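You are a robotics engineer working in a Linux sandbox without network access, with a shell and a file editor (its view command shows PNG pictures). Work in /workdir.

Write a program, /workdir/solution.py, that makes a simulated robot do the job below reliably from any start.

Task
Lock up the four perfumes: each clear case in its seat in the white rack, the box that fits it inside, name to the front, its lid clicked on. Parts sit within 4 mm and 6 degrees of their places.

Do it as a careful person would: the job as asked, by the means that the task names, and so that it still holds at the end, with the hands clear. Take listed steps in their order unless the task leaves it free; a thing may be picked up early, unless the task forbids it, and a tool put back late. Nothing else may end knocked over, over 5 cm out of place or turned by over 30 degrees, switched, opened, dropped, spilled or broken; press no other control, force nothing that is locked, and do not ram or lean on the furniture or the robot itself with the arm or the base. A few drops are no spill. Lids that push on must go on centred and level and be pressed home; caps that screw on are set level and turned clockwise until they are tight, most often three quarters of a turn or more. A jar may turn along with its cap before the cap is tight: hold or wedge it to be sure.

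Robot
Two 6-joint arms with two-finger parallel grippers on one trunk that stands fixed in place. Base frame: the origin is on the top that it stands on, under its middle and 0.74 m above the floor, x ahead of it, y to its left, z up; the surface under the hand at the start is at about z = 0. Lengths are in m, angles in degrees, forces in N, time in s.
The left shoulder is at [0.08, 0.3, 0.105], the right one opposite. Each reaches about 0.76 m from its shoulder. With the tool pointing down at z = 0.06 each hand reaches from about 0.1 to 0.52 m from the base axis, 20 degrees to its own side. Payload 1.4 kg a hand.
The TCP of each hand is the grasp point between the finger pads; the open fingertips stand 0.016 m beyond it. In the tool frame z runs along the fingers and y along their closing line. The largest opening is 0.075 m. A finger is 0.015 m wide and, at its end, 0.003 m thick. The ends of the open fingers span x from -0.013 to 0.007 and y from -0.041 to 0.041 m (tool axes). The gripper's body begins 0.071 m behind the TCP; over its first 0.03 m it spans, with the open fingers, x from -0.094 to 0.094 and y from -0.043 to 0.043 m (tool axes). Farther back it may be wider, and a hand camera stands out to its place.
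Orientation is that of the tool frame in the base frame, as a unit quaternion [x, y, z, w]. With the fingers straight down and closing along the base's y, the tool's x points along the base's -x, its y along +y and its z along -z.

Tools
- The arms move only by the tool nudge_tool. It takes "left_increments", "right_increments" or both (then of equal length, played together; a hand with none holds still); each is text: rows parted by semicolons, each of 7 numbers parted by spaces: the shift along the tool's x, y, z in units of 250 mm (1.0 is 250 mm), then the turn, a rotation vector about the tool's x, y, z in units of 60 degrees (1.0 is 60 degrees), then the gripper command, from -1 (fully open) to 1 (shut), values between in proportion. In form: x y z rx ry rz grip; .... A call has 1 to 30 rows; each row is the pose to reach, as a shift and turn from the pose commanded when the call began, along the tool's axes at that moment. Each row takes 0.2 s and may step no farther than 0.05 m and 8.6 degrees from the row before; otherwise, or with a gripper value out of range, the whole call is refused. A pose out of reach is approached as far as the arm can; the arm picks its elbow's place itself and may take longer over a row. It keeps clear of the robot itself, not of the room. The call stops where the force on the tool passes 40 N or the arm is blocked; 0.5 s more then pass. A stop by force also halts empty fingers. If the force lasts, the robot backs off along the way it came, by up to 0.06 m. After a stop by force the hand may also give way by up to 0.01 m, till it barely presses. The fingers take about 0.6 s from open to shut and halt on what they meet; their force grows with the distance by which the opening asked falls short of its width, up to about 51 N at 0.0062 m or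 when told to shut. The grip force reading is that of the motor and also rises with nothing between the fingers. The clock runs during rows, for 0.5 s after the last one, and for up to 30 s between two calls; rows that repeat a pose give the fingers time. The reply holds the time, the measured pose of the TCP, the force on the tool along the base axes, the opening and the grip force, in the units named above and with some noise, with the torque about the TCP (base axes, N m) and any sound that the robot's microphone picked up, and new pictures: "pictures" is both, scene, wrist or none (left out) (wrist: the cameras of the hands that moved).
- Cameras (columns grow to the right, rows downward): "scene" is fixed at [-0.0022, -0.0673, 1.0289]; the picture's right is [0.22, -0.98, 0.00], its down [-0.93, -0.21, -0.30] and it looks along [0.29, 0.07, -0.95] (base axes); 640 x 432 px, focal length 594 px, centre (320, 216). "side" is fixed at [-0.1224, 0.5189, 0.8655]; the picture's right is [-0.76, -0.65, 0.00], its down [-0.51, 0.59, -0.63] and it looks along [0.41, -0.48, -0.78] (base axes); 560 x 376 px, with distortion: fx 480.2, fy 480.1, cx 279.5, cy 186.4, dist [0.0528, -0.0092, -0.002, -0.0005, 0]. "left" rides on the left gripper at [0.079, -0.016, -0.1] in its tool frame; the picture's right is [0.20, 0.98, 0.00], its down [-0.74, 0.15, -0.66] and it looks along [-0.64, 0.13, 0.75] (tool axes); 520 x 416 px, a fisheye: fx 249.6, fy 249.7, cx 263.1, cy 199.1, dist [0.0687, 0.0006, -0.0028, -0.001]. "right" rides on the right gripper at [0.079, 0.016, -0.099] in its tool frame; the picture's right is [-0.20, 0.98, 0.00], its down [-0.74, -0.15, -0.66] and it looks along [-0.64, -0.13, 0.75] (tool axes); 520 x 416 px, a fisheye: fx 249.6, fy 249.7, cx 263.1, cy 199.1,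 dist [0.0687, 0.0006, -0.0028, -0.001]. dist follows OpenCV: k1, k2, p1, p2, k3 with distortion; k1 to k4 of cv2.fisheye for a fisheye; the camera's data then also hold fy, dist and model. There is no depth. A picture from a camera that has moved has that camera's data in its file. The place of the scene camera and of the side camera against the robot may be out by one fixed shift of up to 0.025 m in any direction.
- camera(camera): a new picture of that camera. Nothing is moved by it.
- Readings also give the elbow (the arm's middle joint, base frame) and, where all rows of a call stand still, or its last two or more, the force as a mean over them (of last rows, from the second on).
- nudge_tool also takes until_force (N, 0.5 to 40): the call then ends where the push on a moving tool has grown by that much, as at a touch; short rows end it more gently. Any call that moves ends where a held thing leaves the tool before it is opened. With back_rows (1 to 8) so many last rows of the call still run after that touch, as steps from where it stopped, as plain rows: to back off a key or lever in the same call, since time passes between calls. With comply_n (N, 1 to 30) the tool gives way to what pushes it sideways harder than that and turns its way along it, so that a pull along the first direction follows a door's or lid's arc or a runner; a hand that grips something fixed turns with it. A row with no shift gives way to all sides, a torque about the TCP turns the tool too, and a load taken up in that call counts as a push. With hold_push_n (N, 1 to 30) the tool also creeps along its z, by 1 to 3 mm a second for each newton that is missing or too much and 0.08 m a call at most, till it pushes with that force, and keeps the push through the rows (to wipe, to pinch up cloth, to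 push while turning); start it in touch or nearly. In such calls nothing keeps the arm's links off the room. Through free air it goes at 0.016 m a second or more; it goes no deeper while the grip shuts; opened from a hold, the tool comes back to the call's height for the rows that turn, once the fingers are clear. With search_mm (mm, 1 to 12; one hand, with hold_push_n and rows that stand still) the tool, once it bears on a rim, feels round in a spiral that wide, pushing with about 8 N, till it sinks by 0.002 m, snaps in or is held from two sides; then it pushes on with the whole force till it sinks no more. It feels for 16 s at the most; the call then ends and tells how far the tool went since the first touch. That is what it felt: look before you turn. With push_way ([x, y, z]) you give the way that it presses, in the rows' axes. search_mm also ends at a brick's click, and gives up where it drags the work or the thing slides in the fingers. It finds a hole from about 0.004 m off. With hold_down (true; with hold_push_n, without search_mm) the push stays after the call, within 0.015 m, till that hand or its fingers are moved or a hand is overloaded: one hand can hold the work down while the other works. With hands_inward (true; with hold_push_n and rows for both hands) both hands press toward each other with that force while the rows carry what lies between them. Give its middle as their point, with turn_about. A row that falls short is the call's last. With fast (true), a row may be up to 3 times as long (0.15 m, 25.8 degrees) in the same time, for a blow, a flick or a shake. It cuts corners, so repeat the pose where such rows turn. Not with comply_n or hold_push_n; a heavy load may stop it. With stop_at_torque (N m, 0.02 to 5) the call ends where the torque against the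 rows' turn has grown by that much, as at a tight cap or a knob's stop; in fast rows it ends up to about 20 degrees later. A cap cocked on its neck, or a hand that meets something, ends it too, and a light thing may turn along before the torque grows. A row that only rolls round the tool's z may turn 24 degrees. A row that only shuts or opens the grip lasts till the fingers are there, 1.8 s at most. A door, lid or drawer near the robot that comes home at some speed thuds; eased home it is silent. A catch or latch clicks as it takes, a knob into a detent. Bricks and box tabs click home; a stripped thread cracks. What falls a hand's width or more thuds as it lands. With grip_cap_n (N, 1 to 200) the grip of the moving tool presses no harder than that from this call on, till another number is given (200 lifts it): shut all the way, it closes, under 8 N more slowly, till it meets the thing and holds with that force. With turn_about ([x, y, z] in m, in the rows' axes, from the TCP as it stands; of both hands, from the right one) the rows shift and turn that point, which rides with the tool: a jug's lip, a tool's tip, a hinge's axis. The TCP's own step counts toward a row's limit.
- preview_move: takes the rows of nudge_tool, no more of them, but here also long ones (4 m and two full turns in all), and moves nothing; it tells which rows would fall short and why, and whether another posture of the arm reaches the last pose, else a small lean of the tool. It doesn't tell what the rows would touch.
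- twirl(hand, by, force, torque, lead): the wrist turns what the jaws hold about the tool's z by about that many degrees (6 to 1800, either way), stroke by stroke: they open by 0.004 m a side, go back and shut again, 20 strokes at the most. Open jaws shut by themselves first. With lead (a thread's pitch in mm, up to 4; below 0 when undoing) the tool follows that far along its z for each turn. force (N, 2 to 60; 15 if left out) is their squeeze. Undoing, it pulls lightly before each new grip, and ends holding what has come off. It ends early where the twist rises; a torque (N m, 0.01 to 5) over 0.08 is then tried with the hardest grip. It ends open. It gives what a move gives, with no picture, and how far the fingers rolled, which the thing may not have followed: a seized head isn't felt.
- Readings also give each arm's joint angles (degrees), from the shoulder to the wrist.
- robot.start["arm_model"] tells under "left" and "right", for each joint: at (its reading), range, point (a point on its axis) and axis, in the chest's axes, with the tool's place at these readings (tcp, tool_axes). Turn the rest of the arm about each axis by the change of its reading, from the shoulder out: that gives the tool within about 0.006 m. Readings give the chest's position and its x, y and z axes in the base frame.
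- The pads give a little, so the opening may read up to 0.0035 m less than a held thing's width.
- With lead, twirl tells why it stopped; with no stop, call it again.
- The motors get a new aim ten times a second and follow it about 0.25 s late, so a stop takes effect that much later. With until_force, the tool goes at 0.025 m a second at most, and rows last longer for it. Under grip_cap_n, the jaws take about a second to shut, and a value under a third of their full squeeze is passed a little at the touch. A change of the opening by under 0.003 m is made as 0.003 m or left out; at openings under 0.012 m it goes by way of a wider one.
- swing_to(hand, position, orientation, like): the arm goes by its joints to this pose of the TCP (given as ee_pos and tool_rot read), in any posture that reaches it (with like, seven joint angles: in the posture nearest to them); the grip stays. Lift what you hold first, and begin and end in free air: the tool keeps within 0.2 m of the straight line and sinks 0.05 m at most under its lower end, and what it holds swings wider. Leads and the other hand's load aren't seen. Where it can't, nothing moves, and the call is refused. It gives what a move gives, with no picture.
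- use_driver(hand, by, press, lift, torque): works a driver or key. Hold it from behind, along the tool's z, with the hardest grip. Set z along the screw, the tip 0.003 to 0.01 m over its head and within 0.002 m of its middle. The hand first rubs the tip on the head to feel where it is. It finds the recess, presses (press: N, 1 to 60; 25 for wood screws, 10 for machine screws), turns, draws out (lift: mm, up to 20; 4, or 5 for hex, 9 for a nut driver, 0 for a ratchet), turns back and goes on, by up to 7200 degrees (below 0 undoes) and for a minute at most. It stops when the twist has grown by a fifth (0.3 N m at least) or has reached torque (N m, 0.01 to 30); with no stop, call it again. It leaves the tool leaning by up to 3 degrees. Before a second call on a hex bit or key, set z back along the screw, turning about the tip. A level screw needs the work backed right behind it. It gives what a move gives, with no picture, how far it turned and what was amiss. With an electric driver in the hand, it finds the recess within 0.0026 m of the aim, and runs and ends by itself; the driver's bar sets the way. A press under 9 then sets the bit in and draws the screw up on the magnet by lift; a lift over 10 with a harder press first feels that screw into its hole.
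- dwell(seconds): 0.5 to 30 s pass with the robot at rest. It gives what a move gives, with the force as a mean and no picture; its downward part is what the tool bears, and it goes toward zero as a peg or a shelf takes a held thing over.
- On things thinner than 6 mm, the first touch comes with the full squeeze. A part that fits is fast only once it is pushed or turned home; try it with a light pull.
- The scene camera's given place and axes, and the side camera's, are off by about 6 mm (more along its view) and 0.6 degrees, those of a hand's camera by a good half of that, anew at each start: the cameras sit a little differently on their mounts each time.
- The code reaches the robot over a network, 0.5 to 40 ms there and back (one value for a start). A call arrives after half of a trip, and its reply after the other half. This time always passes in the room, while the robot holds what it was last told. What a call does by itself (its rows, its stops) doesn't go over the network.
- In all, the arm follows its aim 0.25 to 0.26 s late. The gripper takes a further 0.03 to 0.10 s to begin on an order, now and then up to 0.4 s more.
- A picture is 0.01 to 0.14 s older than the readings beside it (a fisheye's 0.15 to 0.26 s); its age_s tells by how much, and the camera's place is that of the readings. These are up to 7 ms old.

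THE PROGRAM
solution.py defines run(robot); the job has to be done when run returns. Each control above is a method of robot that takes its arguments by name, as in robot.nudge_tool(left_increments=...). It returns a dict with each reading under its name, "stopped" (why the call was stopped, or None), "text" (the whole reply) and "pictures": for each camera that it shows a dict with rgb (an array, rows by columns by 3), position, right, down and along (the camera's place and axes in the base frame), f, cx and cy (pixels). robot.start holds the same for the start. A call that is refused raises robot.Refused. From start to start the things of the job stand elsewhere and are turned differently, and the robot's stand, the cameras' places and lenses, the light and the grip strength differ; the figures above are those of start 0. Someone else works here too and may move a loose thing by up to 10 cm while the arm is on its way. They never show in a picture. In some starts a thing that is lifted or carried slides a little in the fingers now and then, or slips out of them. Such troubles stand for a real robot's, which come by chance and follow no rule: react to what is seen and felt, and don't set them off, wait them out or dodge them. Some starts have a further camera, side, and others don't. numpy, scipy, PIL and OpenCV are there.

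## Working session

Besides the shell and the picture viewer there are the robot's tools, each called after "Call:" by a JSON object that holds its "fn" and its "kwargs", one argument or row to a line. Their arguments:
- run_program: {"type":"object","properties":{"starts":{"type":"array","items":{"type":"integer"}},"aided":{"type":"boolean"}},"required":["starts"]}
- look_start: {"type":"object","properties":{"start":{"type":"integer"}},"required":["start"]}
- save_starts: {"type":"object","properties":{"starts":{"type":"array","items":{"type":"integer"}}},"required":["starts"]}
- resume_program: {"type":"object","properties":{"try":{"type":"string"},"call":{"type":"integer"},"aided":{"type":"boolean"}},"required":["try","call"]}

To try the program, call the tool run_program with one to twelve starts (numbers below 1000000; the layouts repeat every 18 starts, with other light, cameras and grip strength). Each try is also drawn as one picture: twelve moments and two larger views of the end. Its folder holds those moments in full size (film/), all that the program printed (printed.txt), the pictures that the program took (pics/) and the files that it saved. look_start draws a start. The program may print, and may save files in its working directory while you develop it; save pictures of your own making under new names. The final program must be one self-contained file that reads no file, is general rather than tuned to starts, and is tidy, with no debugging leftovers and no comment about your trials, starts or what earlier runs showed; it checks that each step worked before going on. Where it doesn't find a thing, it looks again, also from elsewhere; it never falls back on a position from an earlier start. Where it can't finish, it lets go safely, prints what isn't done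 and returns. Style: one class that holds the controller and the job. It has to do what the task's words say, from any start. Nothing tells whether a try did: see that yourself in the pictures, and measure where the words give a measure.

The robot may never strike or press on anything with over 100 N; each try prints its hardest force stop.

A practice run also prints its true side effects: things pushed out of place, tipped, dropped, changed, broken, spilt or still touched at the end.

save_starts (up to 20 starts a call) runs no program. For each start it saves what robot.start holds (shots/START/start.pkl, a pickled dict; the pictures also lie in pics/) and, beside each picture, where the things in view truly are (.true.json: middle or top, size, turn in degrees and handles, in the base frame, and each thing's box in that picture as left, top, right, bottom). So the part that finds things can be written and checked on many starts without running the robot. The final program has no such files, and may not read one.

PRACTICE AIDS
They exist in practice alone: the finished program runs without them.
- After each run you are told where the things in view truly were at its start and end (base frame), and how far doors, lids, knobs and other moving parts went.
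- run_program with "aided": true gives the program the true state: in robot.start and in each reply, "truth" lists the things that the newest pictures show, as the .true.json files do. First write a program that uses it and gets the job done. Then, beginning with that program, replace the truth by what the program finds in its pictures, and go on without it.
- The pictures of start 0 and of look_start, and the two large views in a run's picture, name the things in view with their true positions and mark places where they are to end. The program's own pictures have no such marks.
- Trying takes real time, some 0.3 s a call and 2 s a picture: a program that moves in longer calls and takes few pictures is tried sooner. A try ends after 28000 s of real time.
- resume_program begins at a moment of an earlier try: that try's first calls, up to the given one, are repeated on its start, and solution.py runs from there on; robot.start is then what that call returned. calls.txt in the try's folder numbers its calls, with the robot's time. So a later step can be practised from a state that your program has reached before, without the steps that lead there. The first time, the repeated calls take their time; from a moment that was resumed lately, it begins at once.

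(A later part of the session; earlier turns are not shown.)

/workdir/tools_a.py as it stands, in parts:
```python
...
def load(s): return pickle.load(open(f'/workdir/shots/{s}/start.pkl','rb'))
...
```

Call:
{"fn": "run_program", "kwargs": {
  "starts": [512,513,514,515,516,517,518,519,520,521,522,523]
}}

```text
start 512: the program ran to its end; ended at 990 s after 417 calls; force stops 0; side effects: none; picture: runs/041_start512/film.png
truly, at the start (base frame, m): perfume rack middle [0.423, -0.042, 0.011], turned -90.0 degrees; tall security case middle [0.286, 0.316, 0.054], turned -164.0 degrees; perfume box middle [0.421, -0.293, 0.059], turned 81.0 degrees; slim security case middle [0.516, 0.209, 0.046], turned -80.0 degrees; perfume box middle [0.263, -0.35, 0.051], turned -100.0 degrees; broad security case middle [0.366, 0.309, 0.038], turned -80.0 degrees; perfume box middle [0.324, -0.298, 0.043], turned 88.0 degrees; squat security case middle [0.341, 0.185, 0.03], turned -95.0 degrees; perfume box middle [0.559, -0.351, 0.035], turned -79.0 degrees; tall case lid middle [0.261, -0.097, 0.015], turned -61.0 degrees; slim case lid middle [0.329, 0.067, 0.015], turned -110.0 degrees; broad case lid middle [0.301, -0.191, 0.015], turned -54.0 degrees; squat case lid middle [0.157, 0.011, 0.015], turned -86.0 degrees; buff tester bottle middle [0.43, 0.44, 0.037], turned -99.0 degrees; bottle pump middle [0.33, 0.453, 0.052], turned -90.0 degrees; pump holder middle [0.33, 0.485, 0.028], turned -90.0 degrees
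truly, at the end (base frame, m): perfume rack middle [0.423, -0.042, 0.011], turned -90.0 degrees; tall security case middle [0.423, 0.101, 0.062], turned 90.0 degrees; perfume box middle [0.422, 0.102, 0.071], turned -89.0 degrees; slim security case middle [0.424, 0.025, 0.054], turned -90.0 degrees; perfume box middle [0.426, 0.024, 0.063], turned -90.0 degrees; broad security case middle [0.423, -0.065, 0.046], turned 90.0 degrees; perfume box middle [0.422, -0.065, 0.055], turned -90.0 degrees; squat security case middle [0.423, -0.166, 0.038], turned -89.0 degrees; perfume box middle [0.422, -0.166, 0.047], turned -89.0 degrees; tall case lid middle [0.423, 0.101, 0.124], turned -89.0 degrees; slim case lid middle [0.424, 0.025, 0.108], turned -90.0 degrees; broad case lid middle [0.423, -0.065, 0.092], turned 90.0 degrees; squat case lid middle [0.423, -0.166, 0.076], turned -88.0 degrees; bottle pump middle [0.33, 0.453, 0.052], turned -90.0 degrees; bottle pump middle [0.33, 0.517, 0.052], turned -90.0 degrees; pump holder middle [0.33, 0.485, 0.028], turned -90.0 degrees
tall box: it has slid in the fingers

start 513: the program ran to its end; ended at 754 s after 330 calls; force stops 0; side effects: none; picture: runs/041_start513/film.png
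truly, at the start (base frame, m): perfume rack middle [0.343, 0.094, 0.011], turned -90.0 degrees; tall security case middle [0.225, 0.465, 0.054], turned -81.0 degrees; perfume box middle [0.377, -0.131, 0.059], turned -148.0 degrees; slim security case middle [0.49, 0.366, 0.046], turned -78.0 degrees; perfume box middle [0.164, -0.191, 0.051], turned 137.0 degrees; broad security case middle [0.393, 0.417, 0.038], turned -74.0 degrees; perfume box middle [0.29, -0.181, 0.043], turned -104.0 degrees; squat security case middle [0.312, 0.349, 0.03], turned -95.0 degrees; perfume box middle [0.264, -0.27, 0.035], turned -148.0 degrees; tall case lid middle [0.234, 0.006, 0.015], turned 56.0 degrees; slim case lid middle [0.232, 0.171, 0.015], turned 128.0 degrees; broad case lid middle [0.101, 0.077, 0.015], turned -89.0 degrees; squat case lid middle [0.148, 0.189, 0.015], turned -94.0 degrees; perfume rack leaflet middle [0.538, 0.093, 0.133], turned -92.0 degrees; buff tester bottle middle [0.38, 0.59, 0.037], turned -99.0 degrees; bottle pump middle [0.28, 0.603, 0.052], turned -90.0 degrees
truly, at the end (base frame, m): perfume rack middle [0.343, 0.094, 0.011], turned -90.0 degrees; tall security case middle [0.343, 0.236, 0.062], turned -90.0 degrees; perfume box middle [0.344, 0.236, 0.071], turned -90.0 degrees; slim security case middle [0.343, 0.159, 0.054], turned -89.0 degrees; perfume box middle [0.343, 0.159, 0.063], turned -89.0 degrees; broad security case middle [0.343, 0.069, 0.046], turned 90.0 degrees; perfume box middle [0.343, 0.068, 0.055], turned -89.0 degrees; squat security case middle [0.341, -0.032, 0.038], turned 89.0 degrees; perfume box middle [0.341, -0.031, 0.047], turned -91.0 degrees; tall case lid middle [0.343, 0.236, 0.124],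 turned 89.0 degrees; slim case lid middle [0.343, 0.159, 0.108], turned 91.0 degrees; broad case lid middle [0.343, 0.069, 0.092], turned -90.0 degrees; squat case lid middle [0.341, -0.032, 0.076], turned -91.0 degrees; bottle pump middle [0.28, 0.603, 0.052], turned -90.0 degrees; buff tester bottle middle [0.38, 0.59, 0.037], turned -99.0 degrees; pump holder middle [0.28, 0.635, 0.028], turned -90.0 degrees

start 514: the program ran to its end; ended at 1034 s after 440 calls; force stops 0; side effects: none; picture: runs/041_start514/film.png
truly, at the start (base frame, m): perfume rack middle [0.371, 0.032, 0.011], turned -94.0 degrees; tall security case middle [0.161, 0.403, 0.054], turned -89.0 degrees; perfume box middle [0.4, -0.195, 0.059], turned -99.0 degrees; slim security case middle [0.385, 0.271, 0.046], turned -77.0 degrees; perfume box middle [0.189, -0.229, 0.051], turned -11.0 degrees; broad security case middle [0.301, 0.312, 0.038], turned -89.0 degrees; perfume box middle [0.315, -0.217, 0.043], turned -72.0 degrees; squat security case middle [0.2, 0.317, 0.03], turned -80.0 degrees; perfume box middle [0.491, -0.299, 0.035], turned 128.0 degrees; tall case lid middle [0.241, -0.071, 0.015], turned -74.0 degrees; slim case lid middle [0.229, 0.196, 0.015], turned -128.0 degrees; broad case lid middle [0.124, -0.048, 0.015], turned -73.0 degrees; squat case lid middle [0.123, 0.095, 0.015], turned 138.0 degrees; perfume rack leaflet middle [0.571, 0.12, 0.133], turned -87.0 degrees; buff tester bottle middle [0.38, 0.54, 0.037], turned -99.0 degrees; bottle pump middle [0.28, 0.553, 0.052], turned -90.0 degrees
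truly, at the end (base frame, m): perfume rack middle [0.371, 0.032, 0.011], turned -94.0 degrees; tall security case middle [0.379, 0.175, 0.062], turned 87.0 degrees; perfume box middle [0.378, 0.176, 0.071], turned -94.0 degrees; slim security case middle [0.375, 0.098, 0.054], turned -94.0 degrees; perfume box middle [0.373, 0.1, 0.063], turned -93.0 degrees; broad security case middle [0.369, 0.008, 0.046], turned -93.0 degrees; perfume box middle [0.368, 0.009, 0.055], turned -93.0 degrees; squat security case middle [0.363, -0.092, 0.038], turned 87.0 degrees; perfume box middle [0.361, -0.092, 0.047], turned -93.0 degrees; tall case lid middle [0.379, 0.175, 0.124], turned -93.0 degrees; slim case lid middle [0.375, 0.098, 0.108], turned 86.0 degrees; broad case lid middle [0.369, 0.008, 0.092], turned -94.0 degrees; squat case lid middle [0.363, -0.092, 0.076], turned 87.0 degrees; bottle pump middle [0.28, 0.553, 0.052], turned -90.0 degrees; buff tester bottle middle [0.38, 0.54, 0.037], turned -99.0 degrees; pump holder middle [0.28, 0.585, 0.028], turned -90.0 degrees
squat case: it slipped out of the fingers
tall case: it slipped out of the fingers
tall box: it slipped out of the fingers
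squat lid: it has slid in the fingers

start 515: the program ran to its end; ended at 951 s after 407 calls; force stops 0; side effects: none; picture: runs/041_start515/film.png
truly, at the start (base frame, m): perfume rack middle [0.372, 0.007, 0.011], turned -90.0 degrees; tall security case middle [0.293, 0.35, 0.054], turned -72.0 degrees; perfume box middle [0.421, -0.219, 0.059], turned -14.0 degrees; slim security case middle [0.442, 0.242, 0.046], turned -76.0 degrees; perfume box middle [0.34, -0.373, 0.051], turned -56.0 degrees; broad security case middle [0.473, 0.345, 0.038], turned -148.0 degrees; perfume box middle [0.319, -0.227, 0.043], turned -82.0 degrees; squat security case middle [0.344, 0.253, 0.03], turned -94.0 degrees; perfume box middle [0.473, -0.379, 0.035], turned -91.0 degrees; tall case lid middle [0.222, -0.039, 0.015], turned -102.0 degrees; slim case lid middle [0.266, 0.064, 0.015], turned -114.0 degrees; broad case lid middle [0.216, -0.147, 0.015], turned -71.0 degrees; squat case lid middle [0.255, 0.173, 0.015], turned 107.0 degrees; buff tester bottle middle [0.43, 0.49, 0.037], turned -99.0 degrees; bottle pump middle [0.33, 0.503, 0.052], turned -90.0 degrees; pump holder middle [0.33, 0.535, 0.028], turned -90.0 degrees
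truly, at the end (base frame, m): perfume rack middle [0.372, 0.007, 0.011], turned -90.0 degrees; tall security case middle [0.372, 0.15, 0.062], turned -90.0 degrees; perfume box middle [0.371, 0.151, 0.071], turned -90.0 degrees; slim security case middle [0.372, 0.073, 0.054], turned -90.0 degrees; perfume box middle [0.371, 0.074, 0.063], turned -90.0 degrees; broad security case middle [0.372, -0.017, 0.046], turned 89.0 degrees; perfume box middle [0.371, -0.018, 0.055], turned -90.0 degrees; squat security case middle [0.371, -0.118, 0.038], turned -90.0 degrees; perfume box middle [0.37, -0.118, 0.047], turned -91.0 degrees; tall case lid middle [0.372, 0.15, 0.124], turned -90.0 degrees; slim case lid middle [0.372, 0.073, 0.108], turned -90.0 degrees; broad case lid middle [0.372, -0.017, 0.092], turned -90.0 degrees; squat case lid middle [0.371, -0.118, 0.076], turned 90.0 degrees; bottle pump middle [0.33, 0.503, 0.052], turned -90.0 degrees; bottle pump middle [0.33, 0.567, 0.052], turned -90.0 degrees; pump holder middle [0.33, 0.535, 0.028], turned -90.0 degrees
squat box: it slipped out of the fingers
squat box: it has slid in the fingers

start 516: the program ran to its end; ended at 1315 s after 559 calls; force stops 0; side effects: none; picture: runs/041_start516/film.png
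truly, at the start (base frame, m): perfume rack middle [0.326, -0.051, 0.011], turned -84.0 degrees; tall security case middle [0.246, 0.331, 0.054], turned -110.0 degrees; perfume box middle [0.388, -0.27, 0.059], turned -101.0 degrees; slim security case middle [0.383, 0.195, 0.046], turned 150.0 degrees; perfume box middle [0.162, -0.39, 0.051], turned -76.0 degrees; broad security case middle [0.425, 0.344, 0.038], turned -106.0 degrees; perfume box middle [0.312, -0.316, 0.043], turned -84.0 degrees; squat security case middle [0.197, 0.217, 0.03], turned -76.0 degrees; perfume box middle [0.381, -0.383, 0.035], turned 109.0 degrees; tall case lid middle [0.19, -0.107, 0.015], turned -59.0 degrees; slim case lid middle [0.206, -0.012, 0.015], turned -103.0 degrees; broad case lid middle [0.193, -0.266, 0.015], turned -166.0 degrees; squat case lid middle [0.193, 0.105, 0.015], turned -85.0 degrees; buff tester bottle middle [0.38, 0.44, 0.037], turned -99.0 degrees; bottle pump middle [0.28, 0.453, 0.052], turned -90.0 degrees; swab pot middle [0.445, 0.48, 0.039], turned 90.0 degrees
truly, at the end (base frame, m): perfume rack middle [0.326, -0.051, 0.011], turned -84.0 degrees; tall security case middle [0.311, 0.092, 0.062], turned 95.0 degrees; perfume box middle [0.312, 0.093, 0.071], turned -85.0 degrees; slim security case middle [0.319, 0.014, 0.054], turned 95.0 degrees; perfume box middle [0.32, 0.012, 0.063], turned -85.0 degrees; broad security case middle [0.327, -0.073, 0.046], turned 96.0 degrees; perfume box middle [0.327, -0.075, 0.055], turned -84.0 degrees; squat security case middle [0.337, -0.175, 0.038], turned -85.0 degrees; perfume box middle [0.338, -0.176, 0.047], turned -85.0 degrees; tall case lid middle [0.311, 0.092, 0.124], turned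 -85.0 degrees; slim case lid middle [0.319, 0.014, 0.108], turned -86.0 degrees; broad case lid middle [0.327, -0.073, 0.092], turned -85.0 degrees; squat case lid middle [0.337, -0.175, 0.076], turned -85.0 degrees; bottle pump middle [0.28, 0.453, 0.052], turned -90.0 degrees; bottle pump middle [0.28, 0.517, 0.052], turned -90.0 degrees; pump holder middle [0.28, 0.485, 0.028], turned -90.0 degrees
squat case: it slipped out of the fingers
squat box: it sticks
squat box: it is not where it should be
squat box: it is not where it should be
broad lid: it is not where it should be
squat lid: it is not where it should be

start 517: the program ran to its end; ended at 1097 s after 457 calls; force stops 0; side effects: none; picture: runs/041_start517/film.png
truly, at the start (base frame, m): perfume rack middle [0.378, -0.048, 0.011], turned -92.0 degrees; tall security case middle [0.346, 0.288, 0.054], turned -102.0 degrees; perfume box middle [0.44, -0.286, 0.059], turned -121.0 degrees; slim security case middle [0.478, 0.215, 0.046], turned -129.0 degrees; perfume box middle [0.228, -0.359, 0.051], turned -107.0 degrees; broad security case middle [0.458, 0.333, 0.038], turned -73.0 degrees; perfume box middle [0.366, -0.319, 0.043], turned -80.0 degrees; squat security case middle [0.359, 0.191, 0.03], turned -95.0 degrees; perfume box middle [0.536, -0.34, 0.035], turned -97.0 degrees; tall case lid middle [0.285, -0.075, 0.015], turned -84.0 degrees; slim case lid middle [0.274, 0.058, 0.015], turned -95.0 degrees; broad case lid middle [0.265, -0.209, 0.015], turned -98.0 degrees; squat case lid middle [0.194, 0.066, 0.015], turned 90.0 degrees; buff tester bottle middle [0.43, 0.44, 0.037], turned -99.0 degrees; bottle pump middle [0.33, 0.453, 0.052], turned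 -90.0 degrees; pump holder middle [0.33, 0.485, 0.028], turned -90.0 degrees
truly, at the end (base frame, m): perfume rack middle [0.378, -0.048, 0.011], turned -92.0 degrees; tall security case middle [0.384, 0.095, 0.062], turned -93.0 degrees; perfume box middle [0.383, 0.093, 0.071], turned -93.0 degrees; slim security case middle [0.381, 0.018, 0.054], turned 87.0 degrees; perfume box middle [0.379, 0.019, 0.063], turned -93.0 degrees; broad security case middle [0.377, -0.073, 0.046], turned 87.0 degrees; perfume box middle [0.377, -0.074, 0.055], turned -92.0 degrees; squat security case middle [0.372, -0.173, 0.038], turned 88.0 degrees; perfume box middle [0.371, -0.172, 0.047], turned -92.0 degrees; tall case lid middle [0.384, 0.095, 0.124], turned -94.0 degrees; slim case lid middle [0.381, 0.018, 0.108], turned -93.0 degrees; broad case lid middle [0.377, -0.073, 0.092], turned -93.0 degrees; squat case lid middle [0.372, -0.173, 0.076], turned 88.0 degrees; bottle pump middle [0.33, 0.453, 0.052], turned -90.0 degrees; bottle pump middle [0.33, 0.517, 0.052], turned -90.0 degrees; pump holder middle [0.33, 0.485, 0.028], turned -90.0 degrees
squat case: the broad case has been moved
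broad case: it is not where it should be

start 518: the program ran to its end; ended at 763 s after 331 calls; force stops 0; side effects: none; picture: runs/041_start518/film.png
truly, at the start (base frame, m): perfume rack middle [0.379, -0.002, 0.011], turned -81.0 degrees; tall security case middle [0.212, 0.29, 0.054], turned -49.0 degrees; perfume box middle [0.379, -0.243, 0.059], turned -100.0 degrees; slim security case middle [0.387, 0.253, 0.046], turned -117.0 degrees; perfume box middle [0.255, -0.328, 0.051], turned 131.0 degrees; broad security case middle [0.358, 0.354, 0.038], turned -30.0 degrees; perfume box middle [0.261, -0.239, 0.043], turned -88.0 degrees; squat security case middle [0.307, 0.247, 0.03], turned -102.0 degrees; perfume box middle [0.463, -0.307, 0.035], turned -126.0 degrees; tall case lid middle [0.213, -0.093, 0.015], turned -95.0 degrees; slim case lid middle [0.262, 0.026, 0.015], turned -71.0 degrees; broad case lid middle [0.127, -0.07, 0.015], turned -71.0 degrees; squat case lid middle [0.185, 0.179, 0.015], turned -65.0 degrees; buff tester bottle middle [0.38, 0.49, 0.037], turned -99.0 degrees; bottle pump middle [0.28, 0.503, 0.052], turned -90.0 degrees; swab pot middle [0.445, 0.53, 0.039], turned 90.0 degrees
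truly, at the end (base frame, m): perfume rack middle [0.379, -0.002, 0.011], turned -81.0 degrees; tall security case middle [0.356, 0.14, 0.062], turned -82.0 degrees; perfume box middle [0.355, 0.14, 0.071], turned -82.0 degrees; slim security case middle [0.369, 0.063, 0.054], turned 98.0 degrees; perfume box middle [0.369, 0.064, 0.063], turned -83.0 degrees; broad security case middle [0.383, -0.025, 0.046], turned -81.0 degrees; perfume box middle [0.383, -0.026, 0.055], turned -81.0 degrees; squat security case middle [0.398, -0.124, 0.038], turned 99.0 degrees; perfume box middle [0.397, -0.125, 0.047], turned -81.0 degrees; tall case lid middle [0.356, 0.14, 0.124], turned -83.0 degrees; slim case lid middle [0.369, 0.063, 0.108], turned -83.0 degrees; broad case lid middle [0.383, -0.025, 0.092], turned -81.0 degrees; squat case lid middle [0.398, -0.124, 0.076], turned -82.0 degrees; bottle pump middle [0.28, 0.503, 0.052], turned -90.0 degrees; bottle pump middle [0.28, 0.567, 0.052], turned -90.0 degrees; pump holder middle [0.28, 0.535, 0.028], turned -90.0 degrees

start 519: the program ran to its end; ended at 859 s after 365 calls; force stops 0; side effects: none; picture: runs/041_start519/film.png
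truly, at the start (base frame, m): perfume rack middle [0.401, 0.054, 0.011], turned -100.0 degrees; tall security case middle [0.348, 0.396, 0.054], turned -82.0 degrees; perfume box middle [0.435, -0.234, 0.059], turned -113.0 degrees; slim security case middle [0.436, 0.286, 0.046], turned -150.0 degrees; perfume box middle [0.259, -0.326, 0.051], turned 137.0 degrees; broad security case middle [0.449, 0.382, 0.038], turned 117.0 degrees; perfume box middle [0.3, -0.184, 0.043], turned -91.0 degrees; squat security case middle [0.335, 0.3, 0.03], turned -95.0 degrees; perfume box middle [0.556, -0.315, 0.035], turned 15.0 degrees; tall case lid middle [0.286, 0.013, 0.015], turned 178.0 degrees; slim case lid middle [0.273, 0.108, 0.015], turned -88.0 degrees; broad case lid middle [0.202, -0.054, 0.015], turned -71.0 degrees; squat case lid middle [0.216, 0.204, 0.015], turned -103.0 degrees; buff tester bottle middle [0.43, 0.54, 0.037], turned -99.0 degrees; bottle pump middle [0.33, 0.553, 0.052], turned -90.0 degrees; swab pot middle [0.495, 0.58, 0.039], turned 90.0 degrees
truly, at the end (base frame, m): perfume rack middle [0.401, 0.054, 0.011], turned -100.0 degrees; tall security case middle [0.424, 0.195, 0.062], turned -100.0 degrees; perfume box middle [0.423, 0.196, 0.071], turned -99.0 degrees; slim security case middle [0.412, 0.119, 0.054], turned 80.0 degrees; perfume box middle [0.411, 0.12, 0.063], turned -101.0 degrees; broad security case middle [0.397, 0.031, 0.046], turned 81.0 degrees; perfume box middle [0.397, 0.03, 0.055], turned -101.0 degrees; squat security case middle [0.38, -0.068, 0.038], turned 80.0 degrees; perfume box middle [0.381, -0.07, 0.047], turned -101.0 degrees; tall case lid middle [0.424, 0.195, 0.124], turned -99.0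 degrees; slim case lid middle [0.412, 0.119, 0.108], turned -101.0 degrees; broad case lid middle [0.397, 0.031, 0.092], turned -99.0 degrees; squat case lid middle [0.38, -0.068, 0.076], turned -100.0 degrees; bottle pump middle [0.33, 0.553, 0.052], turned -90.0 degrees; pump holder middle [0.33, 0.585, 0.028], turned -90.0 degrees; bottle pump middle [0.33, 0.617, 0.052], turned -90.0 degrees

start 520: the program ran to its end; ended at 757 s after 341 calls; force stops 0; side effects: none; picture: runs/041_start520/film.png
truly, at the start (base frame, m): perfume rack middle [0.411, -0.091, 0.011], turned -90.0 degrees; tall security case middle [0.344, 0.251, 0.054], turned -115.0 degrees; perfume box middle [0.475, -0.335, 0.059], turned 83.0 degrees; slim security case middle [0.449, 0.15, 0.046], turned -110.0 degrees; perfume box middle [0.209, -0.421, 0.051], turned -114.0 degrees; broad security case middle [0.418, 0.262, 0.038], turned -94.0 degrees; perfume box middle [0.334, -0.329, 0.043], turned -67.0 degrees; squat security case middle [0.352, 0.149, 0.03], turned -92.0 degrees; perfume box middle [0.554, -0.357, 0.035], turned -114.0 degrees; tall case lid middle [0.256, -0.145, 0.015], turned -148.0 degrees; slim case lid middle [0.295, -0.038, 0.015], turned -90.0 degrees; broad case lid middle [0.264, -0.286, 0.015], turned -92.0 degrees; squat case lid middle [0.185, -0.042, 0.015], turned -78.0 degrees; buff tester bottle middle [0.43, 0.39, 0.037], turned -99.0 degrees; bottle pump middle [0.33, 0.403, 0.052], turned -90.0 degrees; pump holder middle [0.33, 0.435, 0.028], turned -90.0 degrees
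truly, at the end (base frame, m): perfume rack middle [0.411, -0.091, 0.011], turned -90.0 degrees; tall security case middle [0.41, 0.052, 0.062], turned -90.0 degrees; perfume box middle [0.409, 0.053, 0.071], turned -90.0 degrees; slim security case middle [0.411, -0.026, 0.054], turned -90.0 degrees; perfume box middle [0.411, -0.024, 0.063], turned -90.0 degrees; broad security case middle [0.411, -0.114, 0.046], turned -90.0 degrees; perfume box middle [0.409, -0.115, 0.055], turned -90.0 degrees; squat security case middle [0.411, -0.216, 0.038], turned -89.0 degrees; perfume box middle [0.41, -0.215, 0.047], turned -89.0 degrees; tall case lid middle [0.41, 0.052, 0.124], turned -90.0 degrees; slim case lid middle [0.411, -0.026, 0.108], turned -90.0 degrees; broad case lid middle [0.411, -0.114, 0.092], turned -90.0 degrees; squat case lid middle [0.411, -0.216, 0.076], turned -89.0 degrees; bottle pump middle [0.33, 0.403, 0.052], turned -90.0 degrees; bottle pump middle [0.33, 0.467, 0.052], turned -90.0 degrees; pump holder middle [0.33, 0.435, 0.028], turned -90.0 degrees

start 521: the program ran to its end; ended at 896 s after 399 calls; force stops 0; side effects: none; picture: runs/041_start521/film.png
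truly, at the start (base frame, m): perfume rack middle [0.419, -0.048, 0.011], turned -94.0 degrees; tall security case middle [0.262, 0.27, 0.054], turned -77.0 degrees; perfume box middle [0.415, -0.286, 0.059], turned 157.0 degrees; slim security case middle [0.454, 0.189, 0.046], turned 129.0 degrees; perfume box middle [0.252, -0.287, 0.051], turned 160.0 degrees; broad security case middle [0.573, 0.275, 0.038], turned -73.0 degrees; perfume box middle [0.322, -0.278, 0.043], turned -81.0 degrees; squat security case middle [0.333, 0.208, 0.03], turned -89.0 degrees; perfume box middle [0.443, -0.383, 0.035], turned -72.0 degrees; tall case lid middle [0.282, -0.15, 0.015], turned -166.0 degrees; slim case lid middle [0.263, -0.038, 0.015], turned -72.0 degrees; broad case lid middle [0.183, -0.16, 0.015], turned -94.0 degrees; squat case lid middle [0.211, 0.109, 0.015], turned -63.0 degrees; buff tester bottle middle [0.43, 0.44, 0.037], turned -99.0 degrees; bottle pump middle [0.33, 0.453, 0.052], turned -90.0 degrees; pump holder middle [0.33, 0.485, 0.028], turned -90.0 degrees
truly, at the end (base frame, m): perfume rack middle [0.419, -0.048, 0.011], turned -94.0 degrees; tall security case middle [0.429, 0.094, 0.062], turned -94.0 degrees; perfume box middle [0.428, 0.093, 0.071], turned -95.0 degrees; slim security case middle [0.423, 0.017, 0.054], turned 86.0 degrees; perfume box middle [0.423, 0.018, 0.063], turned -94.0 degrees; broad security case middle [0.417, -0.07, 0.046], turned -94.0 degrees; perfume box middle [0.417, -0.071, 0.055], turned -95.0 degrees; squat security case middle [0.409, -0.172, 0.038], turned -94.0 degrees; perfume box middle [0.409, -0.174, 0.047], turned -94.0 degrees; tall case lid middle [0.429, 0.094, 0.124], turned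 -94.0 degrees; slim case lid middle [0.423, 0.017, 0.108], turned -94.0 degrees; broad case lid middle [0.417, -0.07, 0.092], turned -94.0 degrees; squat case lid middle [0.409, -0.172, 0.076], turned -94.0 degrees; bottle pump middle [0.33, 0.453, 0.052], turned -90.0 degrees; bottle pump middle [0.33, 0.517, 0.052], turned -90.0 degrees; pump holder middle [0.33, 0.485, 0.028], turned -90.0 degrees

start 522: the program ran to its end; ended at 868 s after 389 calls; force stops 0; side effects: none; picture: runs/041_start522/film.png
truly, at the start (base frame, m): perfume rack middle [0.378, 0.047, 0.011], turned -101.0 degrees; tall security case middle [0.288, 0.419, 0.054], turned 110.0 degrees; perfume box middle [0.446, -0.171, 0.059], turned -89.0 degrees; slim security case middle [0.433, 0.321, 0.046], turned -64.0 degrees; perfume box middle [0.235, -0.284, 0.051], turned -92.0 degrees; broad security case middle [0.387, 0.428, 0.038], turned 127.0 degrees; perfume box middle [0.299, -0.204, 0.043], turned -117.0 degrees; squat security case middle [0.301, 0.297, 0.03], turned -81.0 degrees; perfume box middle [0.485, -0.266, 0.035], turned -111.0 degrees; tall case lid middle [0.257, -0.033, 0.015], turned -81.0 degrees; slim case lid middle [0.206, 0.164, 0.015], turned -86.0 degrees; broad case lid middle [0.125, -0.11, 0.015], turned -76.0 degrees; squat case lid middle [0.103, 0.087, 0.015], turned -78.0 degrees; buff tester bottle middle [0.38, 0.54, 0.037], turned -99.0 degrees; perfume rack leaflet middle [0.579, 0.06, 0.133], turned -90.0 degrees; bottle pump middle [0.28, 0.553, 0.052], turned -90.0 degrees
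truly, at the end (base frame, m): perfume rack middle [0.378, 0.047, 0.011], turned -101.0 degrees; tall security case middle [0.404, 0.187, 0.062], turned 79.0 degrees; perfume box middle [0.402, 0.186, 0.071], turned -101.0 degrees; slim security case middle [0.389, 0.111, 0.054], turned -101.0 degrees; perfume box middle [0.388, 0.112, 0.063], turned -101.0 degrees; broad security case middle [0.373, 0.023, 0.046], turned 79.0 degrees; perfume box middle [0.373, 0.022, 0.055], turned -101.0 degrees; squat security case middle [0.356, -0.076, 0.038], turned 80.0 degrees; perfume box middle [0.354, -0.075, 0.047], turned -100.0 degrees; tall case lid middle [0.404, 0.187, 0.124], turned -102.0 degrees; slim case lid middle [0.389, 0.111, 0.108], turned -100.0 degrees; broad case lid middle [0.373, 0.023, 0.092], turned -101.0 degrees; squat case lid middle [0.356, -0.076, 0.076], turned -99.0 degrees; bottle pump middle [0.28, 0.553, 0.052], turned -90.0 degrees; buff tester bottle middle [0.38, 0.54, 0.037], turned -99.0 degrees; pump holder middle [0.28, 0.585, 0.028], turned -90.0 degrees
slim lid: it has slid in the fingers

start 523: the program ran to its end; ended at 842 s after 364 calls; force stops 0; side effects: none; picture: runs/041_start523/film.png
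truly, at the start (base frame, m): perfume rack middle [0.422, -0.052, 0.011], turned -89.0 degrees; tall security case middle [0.24, 0.304, 0.054], turned -62.0 degrees; perfume box middle [0.416, -0.302, 0.059], turned -101.0 degrees; slim security case middle [0.424, 0.177, 0.046], turned 25.0 degrees; perfume box middle [0.373, -0.405, 0.051], turned -174.0 degrees; broad security case middle [0.339, 0.285, 0.038], turned -172.0 degrees; perfume box middle [0.349, -0.294, 0.043], turned -109.0 degrees; squat security case middle [0.344, 0.203, 0.03], turned -90.0 degrees; perfume box middle [0.489, -0.411, 0.035], turned -125.0 degrees; tall case lid middle [0.29, -0.114, 0.015], turned -116.0 degrees; slim case lid middle [0.256, 0.009, 0.015], turned -130.0 degrees; broad case lid middle [0.166, -0.142, 0.015], turned 43.0 degrees; squat case lid middle [0.145, 0.069, 0.015], turned 66.0 degrees; buff tester bottle middle [0.43, 0.44, 0.037], turned -99.0 degrees; bottle pump middle [0.33, 0.453, 0.052], turned -90.0 degrees; pump holder middle [0.33, 0.485, 0.028], turned -90.0 degrees
truly, at the end (base frame, m): perfume rack middle [0.422, -0.052, 0.011], turned -89.0 degrees; tall security case middle [0.418, 0.09, 0.062], turned -89.0 degrees; perfume box middle [0.417, 0.091, 0.071], turned -89.0 degrees; slim security case middle [0.42, 0.014, 0.054], turned -89.0 degrees; perfume box middle [0.421, 0.015, 0.063], turned -89.0 degrees; broad security case middle [0.422, -0.074, 0.046], turned -89.0 degrees; perfume box middle [0.421, -0.075, 0.055], turned -89.0 degrees; squat security case middle [0.426, -0.176, 0.038], turned -88.0 degrees; perfume box middle [0.427, -0.177, 0.047], turned -88.0 degrees; tall case lid middle [0.418, 0.09, 0.124], turned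 -88.0 degrees; slim case lid middle [0.42, 0.014, 0.108], turned -89.0 degrees; broad case lid middle [0.422, -0.074, 0.092], turned -89.0 degrees; squat case lid middle [0.426, -0.176, 0.076], turned 91.0 degrees; bottle pump middle [0.33, 0.453, 0.052], turned -90.0 degrees; bottle pump middle [0.33, 0.517, 0.052], turned -90.0 degrees; pump holder middle [0.33, 0.485, 0.028], turned -90.0 degrees
```

View /workdir/runs/041_start516/film.png

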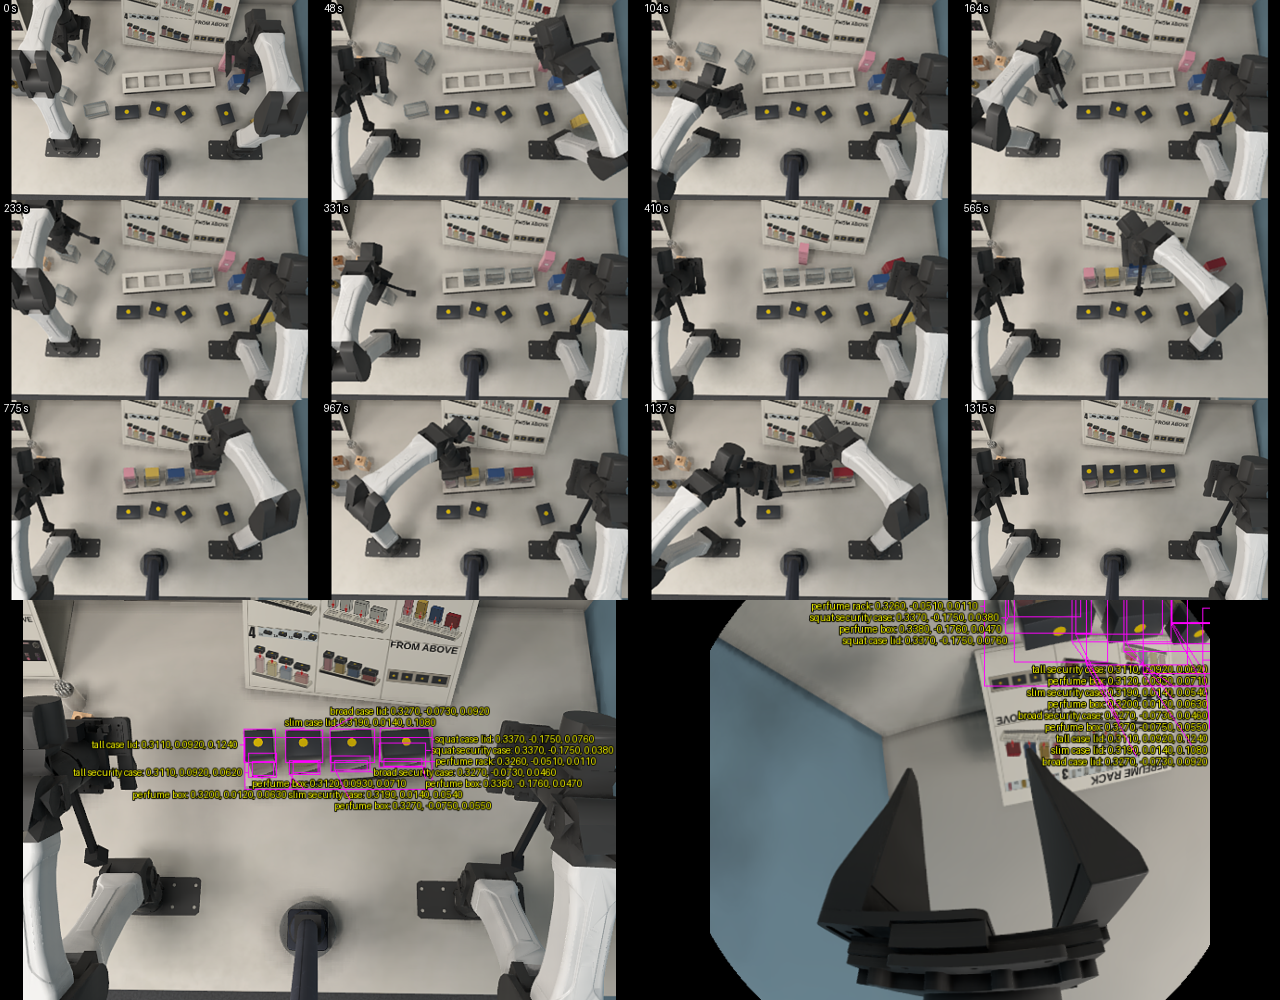

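```bash
cd /workdir && ls runs/041_start516/film runs/041_start516/pics | head -30
```

```text
runs/041_start516/film:
00_0s.png
01_48s.png
02_104s.png
03_164s.png
04_233s.png
05_331s.png
06_410s.png
07_565s.png
08_775s.png
09_967s.png
10_1137s.png
11_1315s.png

runs/041_start516/pics:
000_left.json
000_left.png
000_right.json
000_right.png
000_scene.json
000_scene.png
000_side.json
000_side.png
005_left.json
005_left.png
009_left.json
009_left.png
012_left.json
012_left.png
014_left.json
```

```bash
cd /workdir && python3 - <<'EOF'
import glob, json, numpy as np, cv2
rows=[]
for s in (514,515,516):
    fs=sorted(glob.glob(f'runs/041_start{s}/pics/*_left.png')+glob.glob(f'runs/041_start{s}/pics/*_right.png'), key=lambda f:int(f.split('/')[-1].split('_')[0]))
    fs=fs[-30:]
    c=[]
    for f in fs:
        j=json.load(open(f[:-4]+'.json'))
        p=np.array(j['position']); a=np.array(j['along'])
        c.append((a[0],f,j))
    c.sort(key=lambda t:-t[0])
    ims=[]
    for _,f,j in (c[0],c[3]):
        im=cv2.imread(f)
        if j['down'][2]>0: im=im[::-1,::-1].copy()
        cv2.putText(im,f.split('/',1)[1][4:],(5,15),0,.5,(0,255,255),1)
        ims.append(im)
    rows.append(np.vstack(ims))
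cv2.imwrite('v/fronts041.png',np.hstack(rows))
EOF
```

```text
(no output)
```

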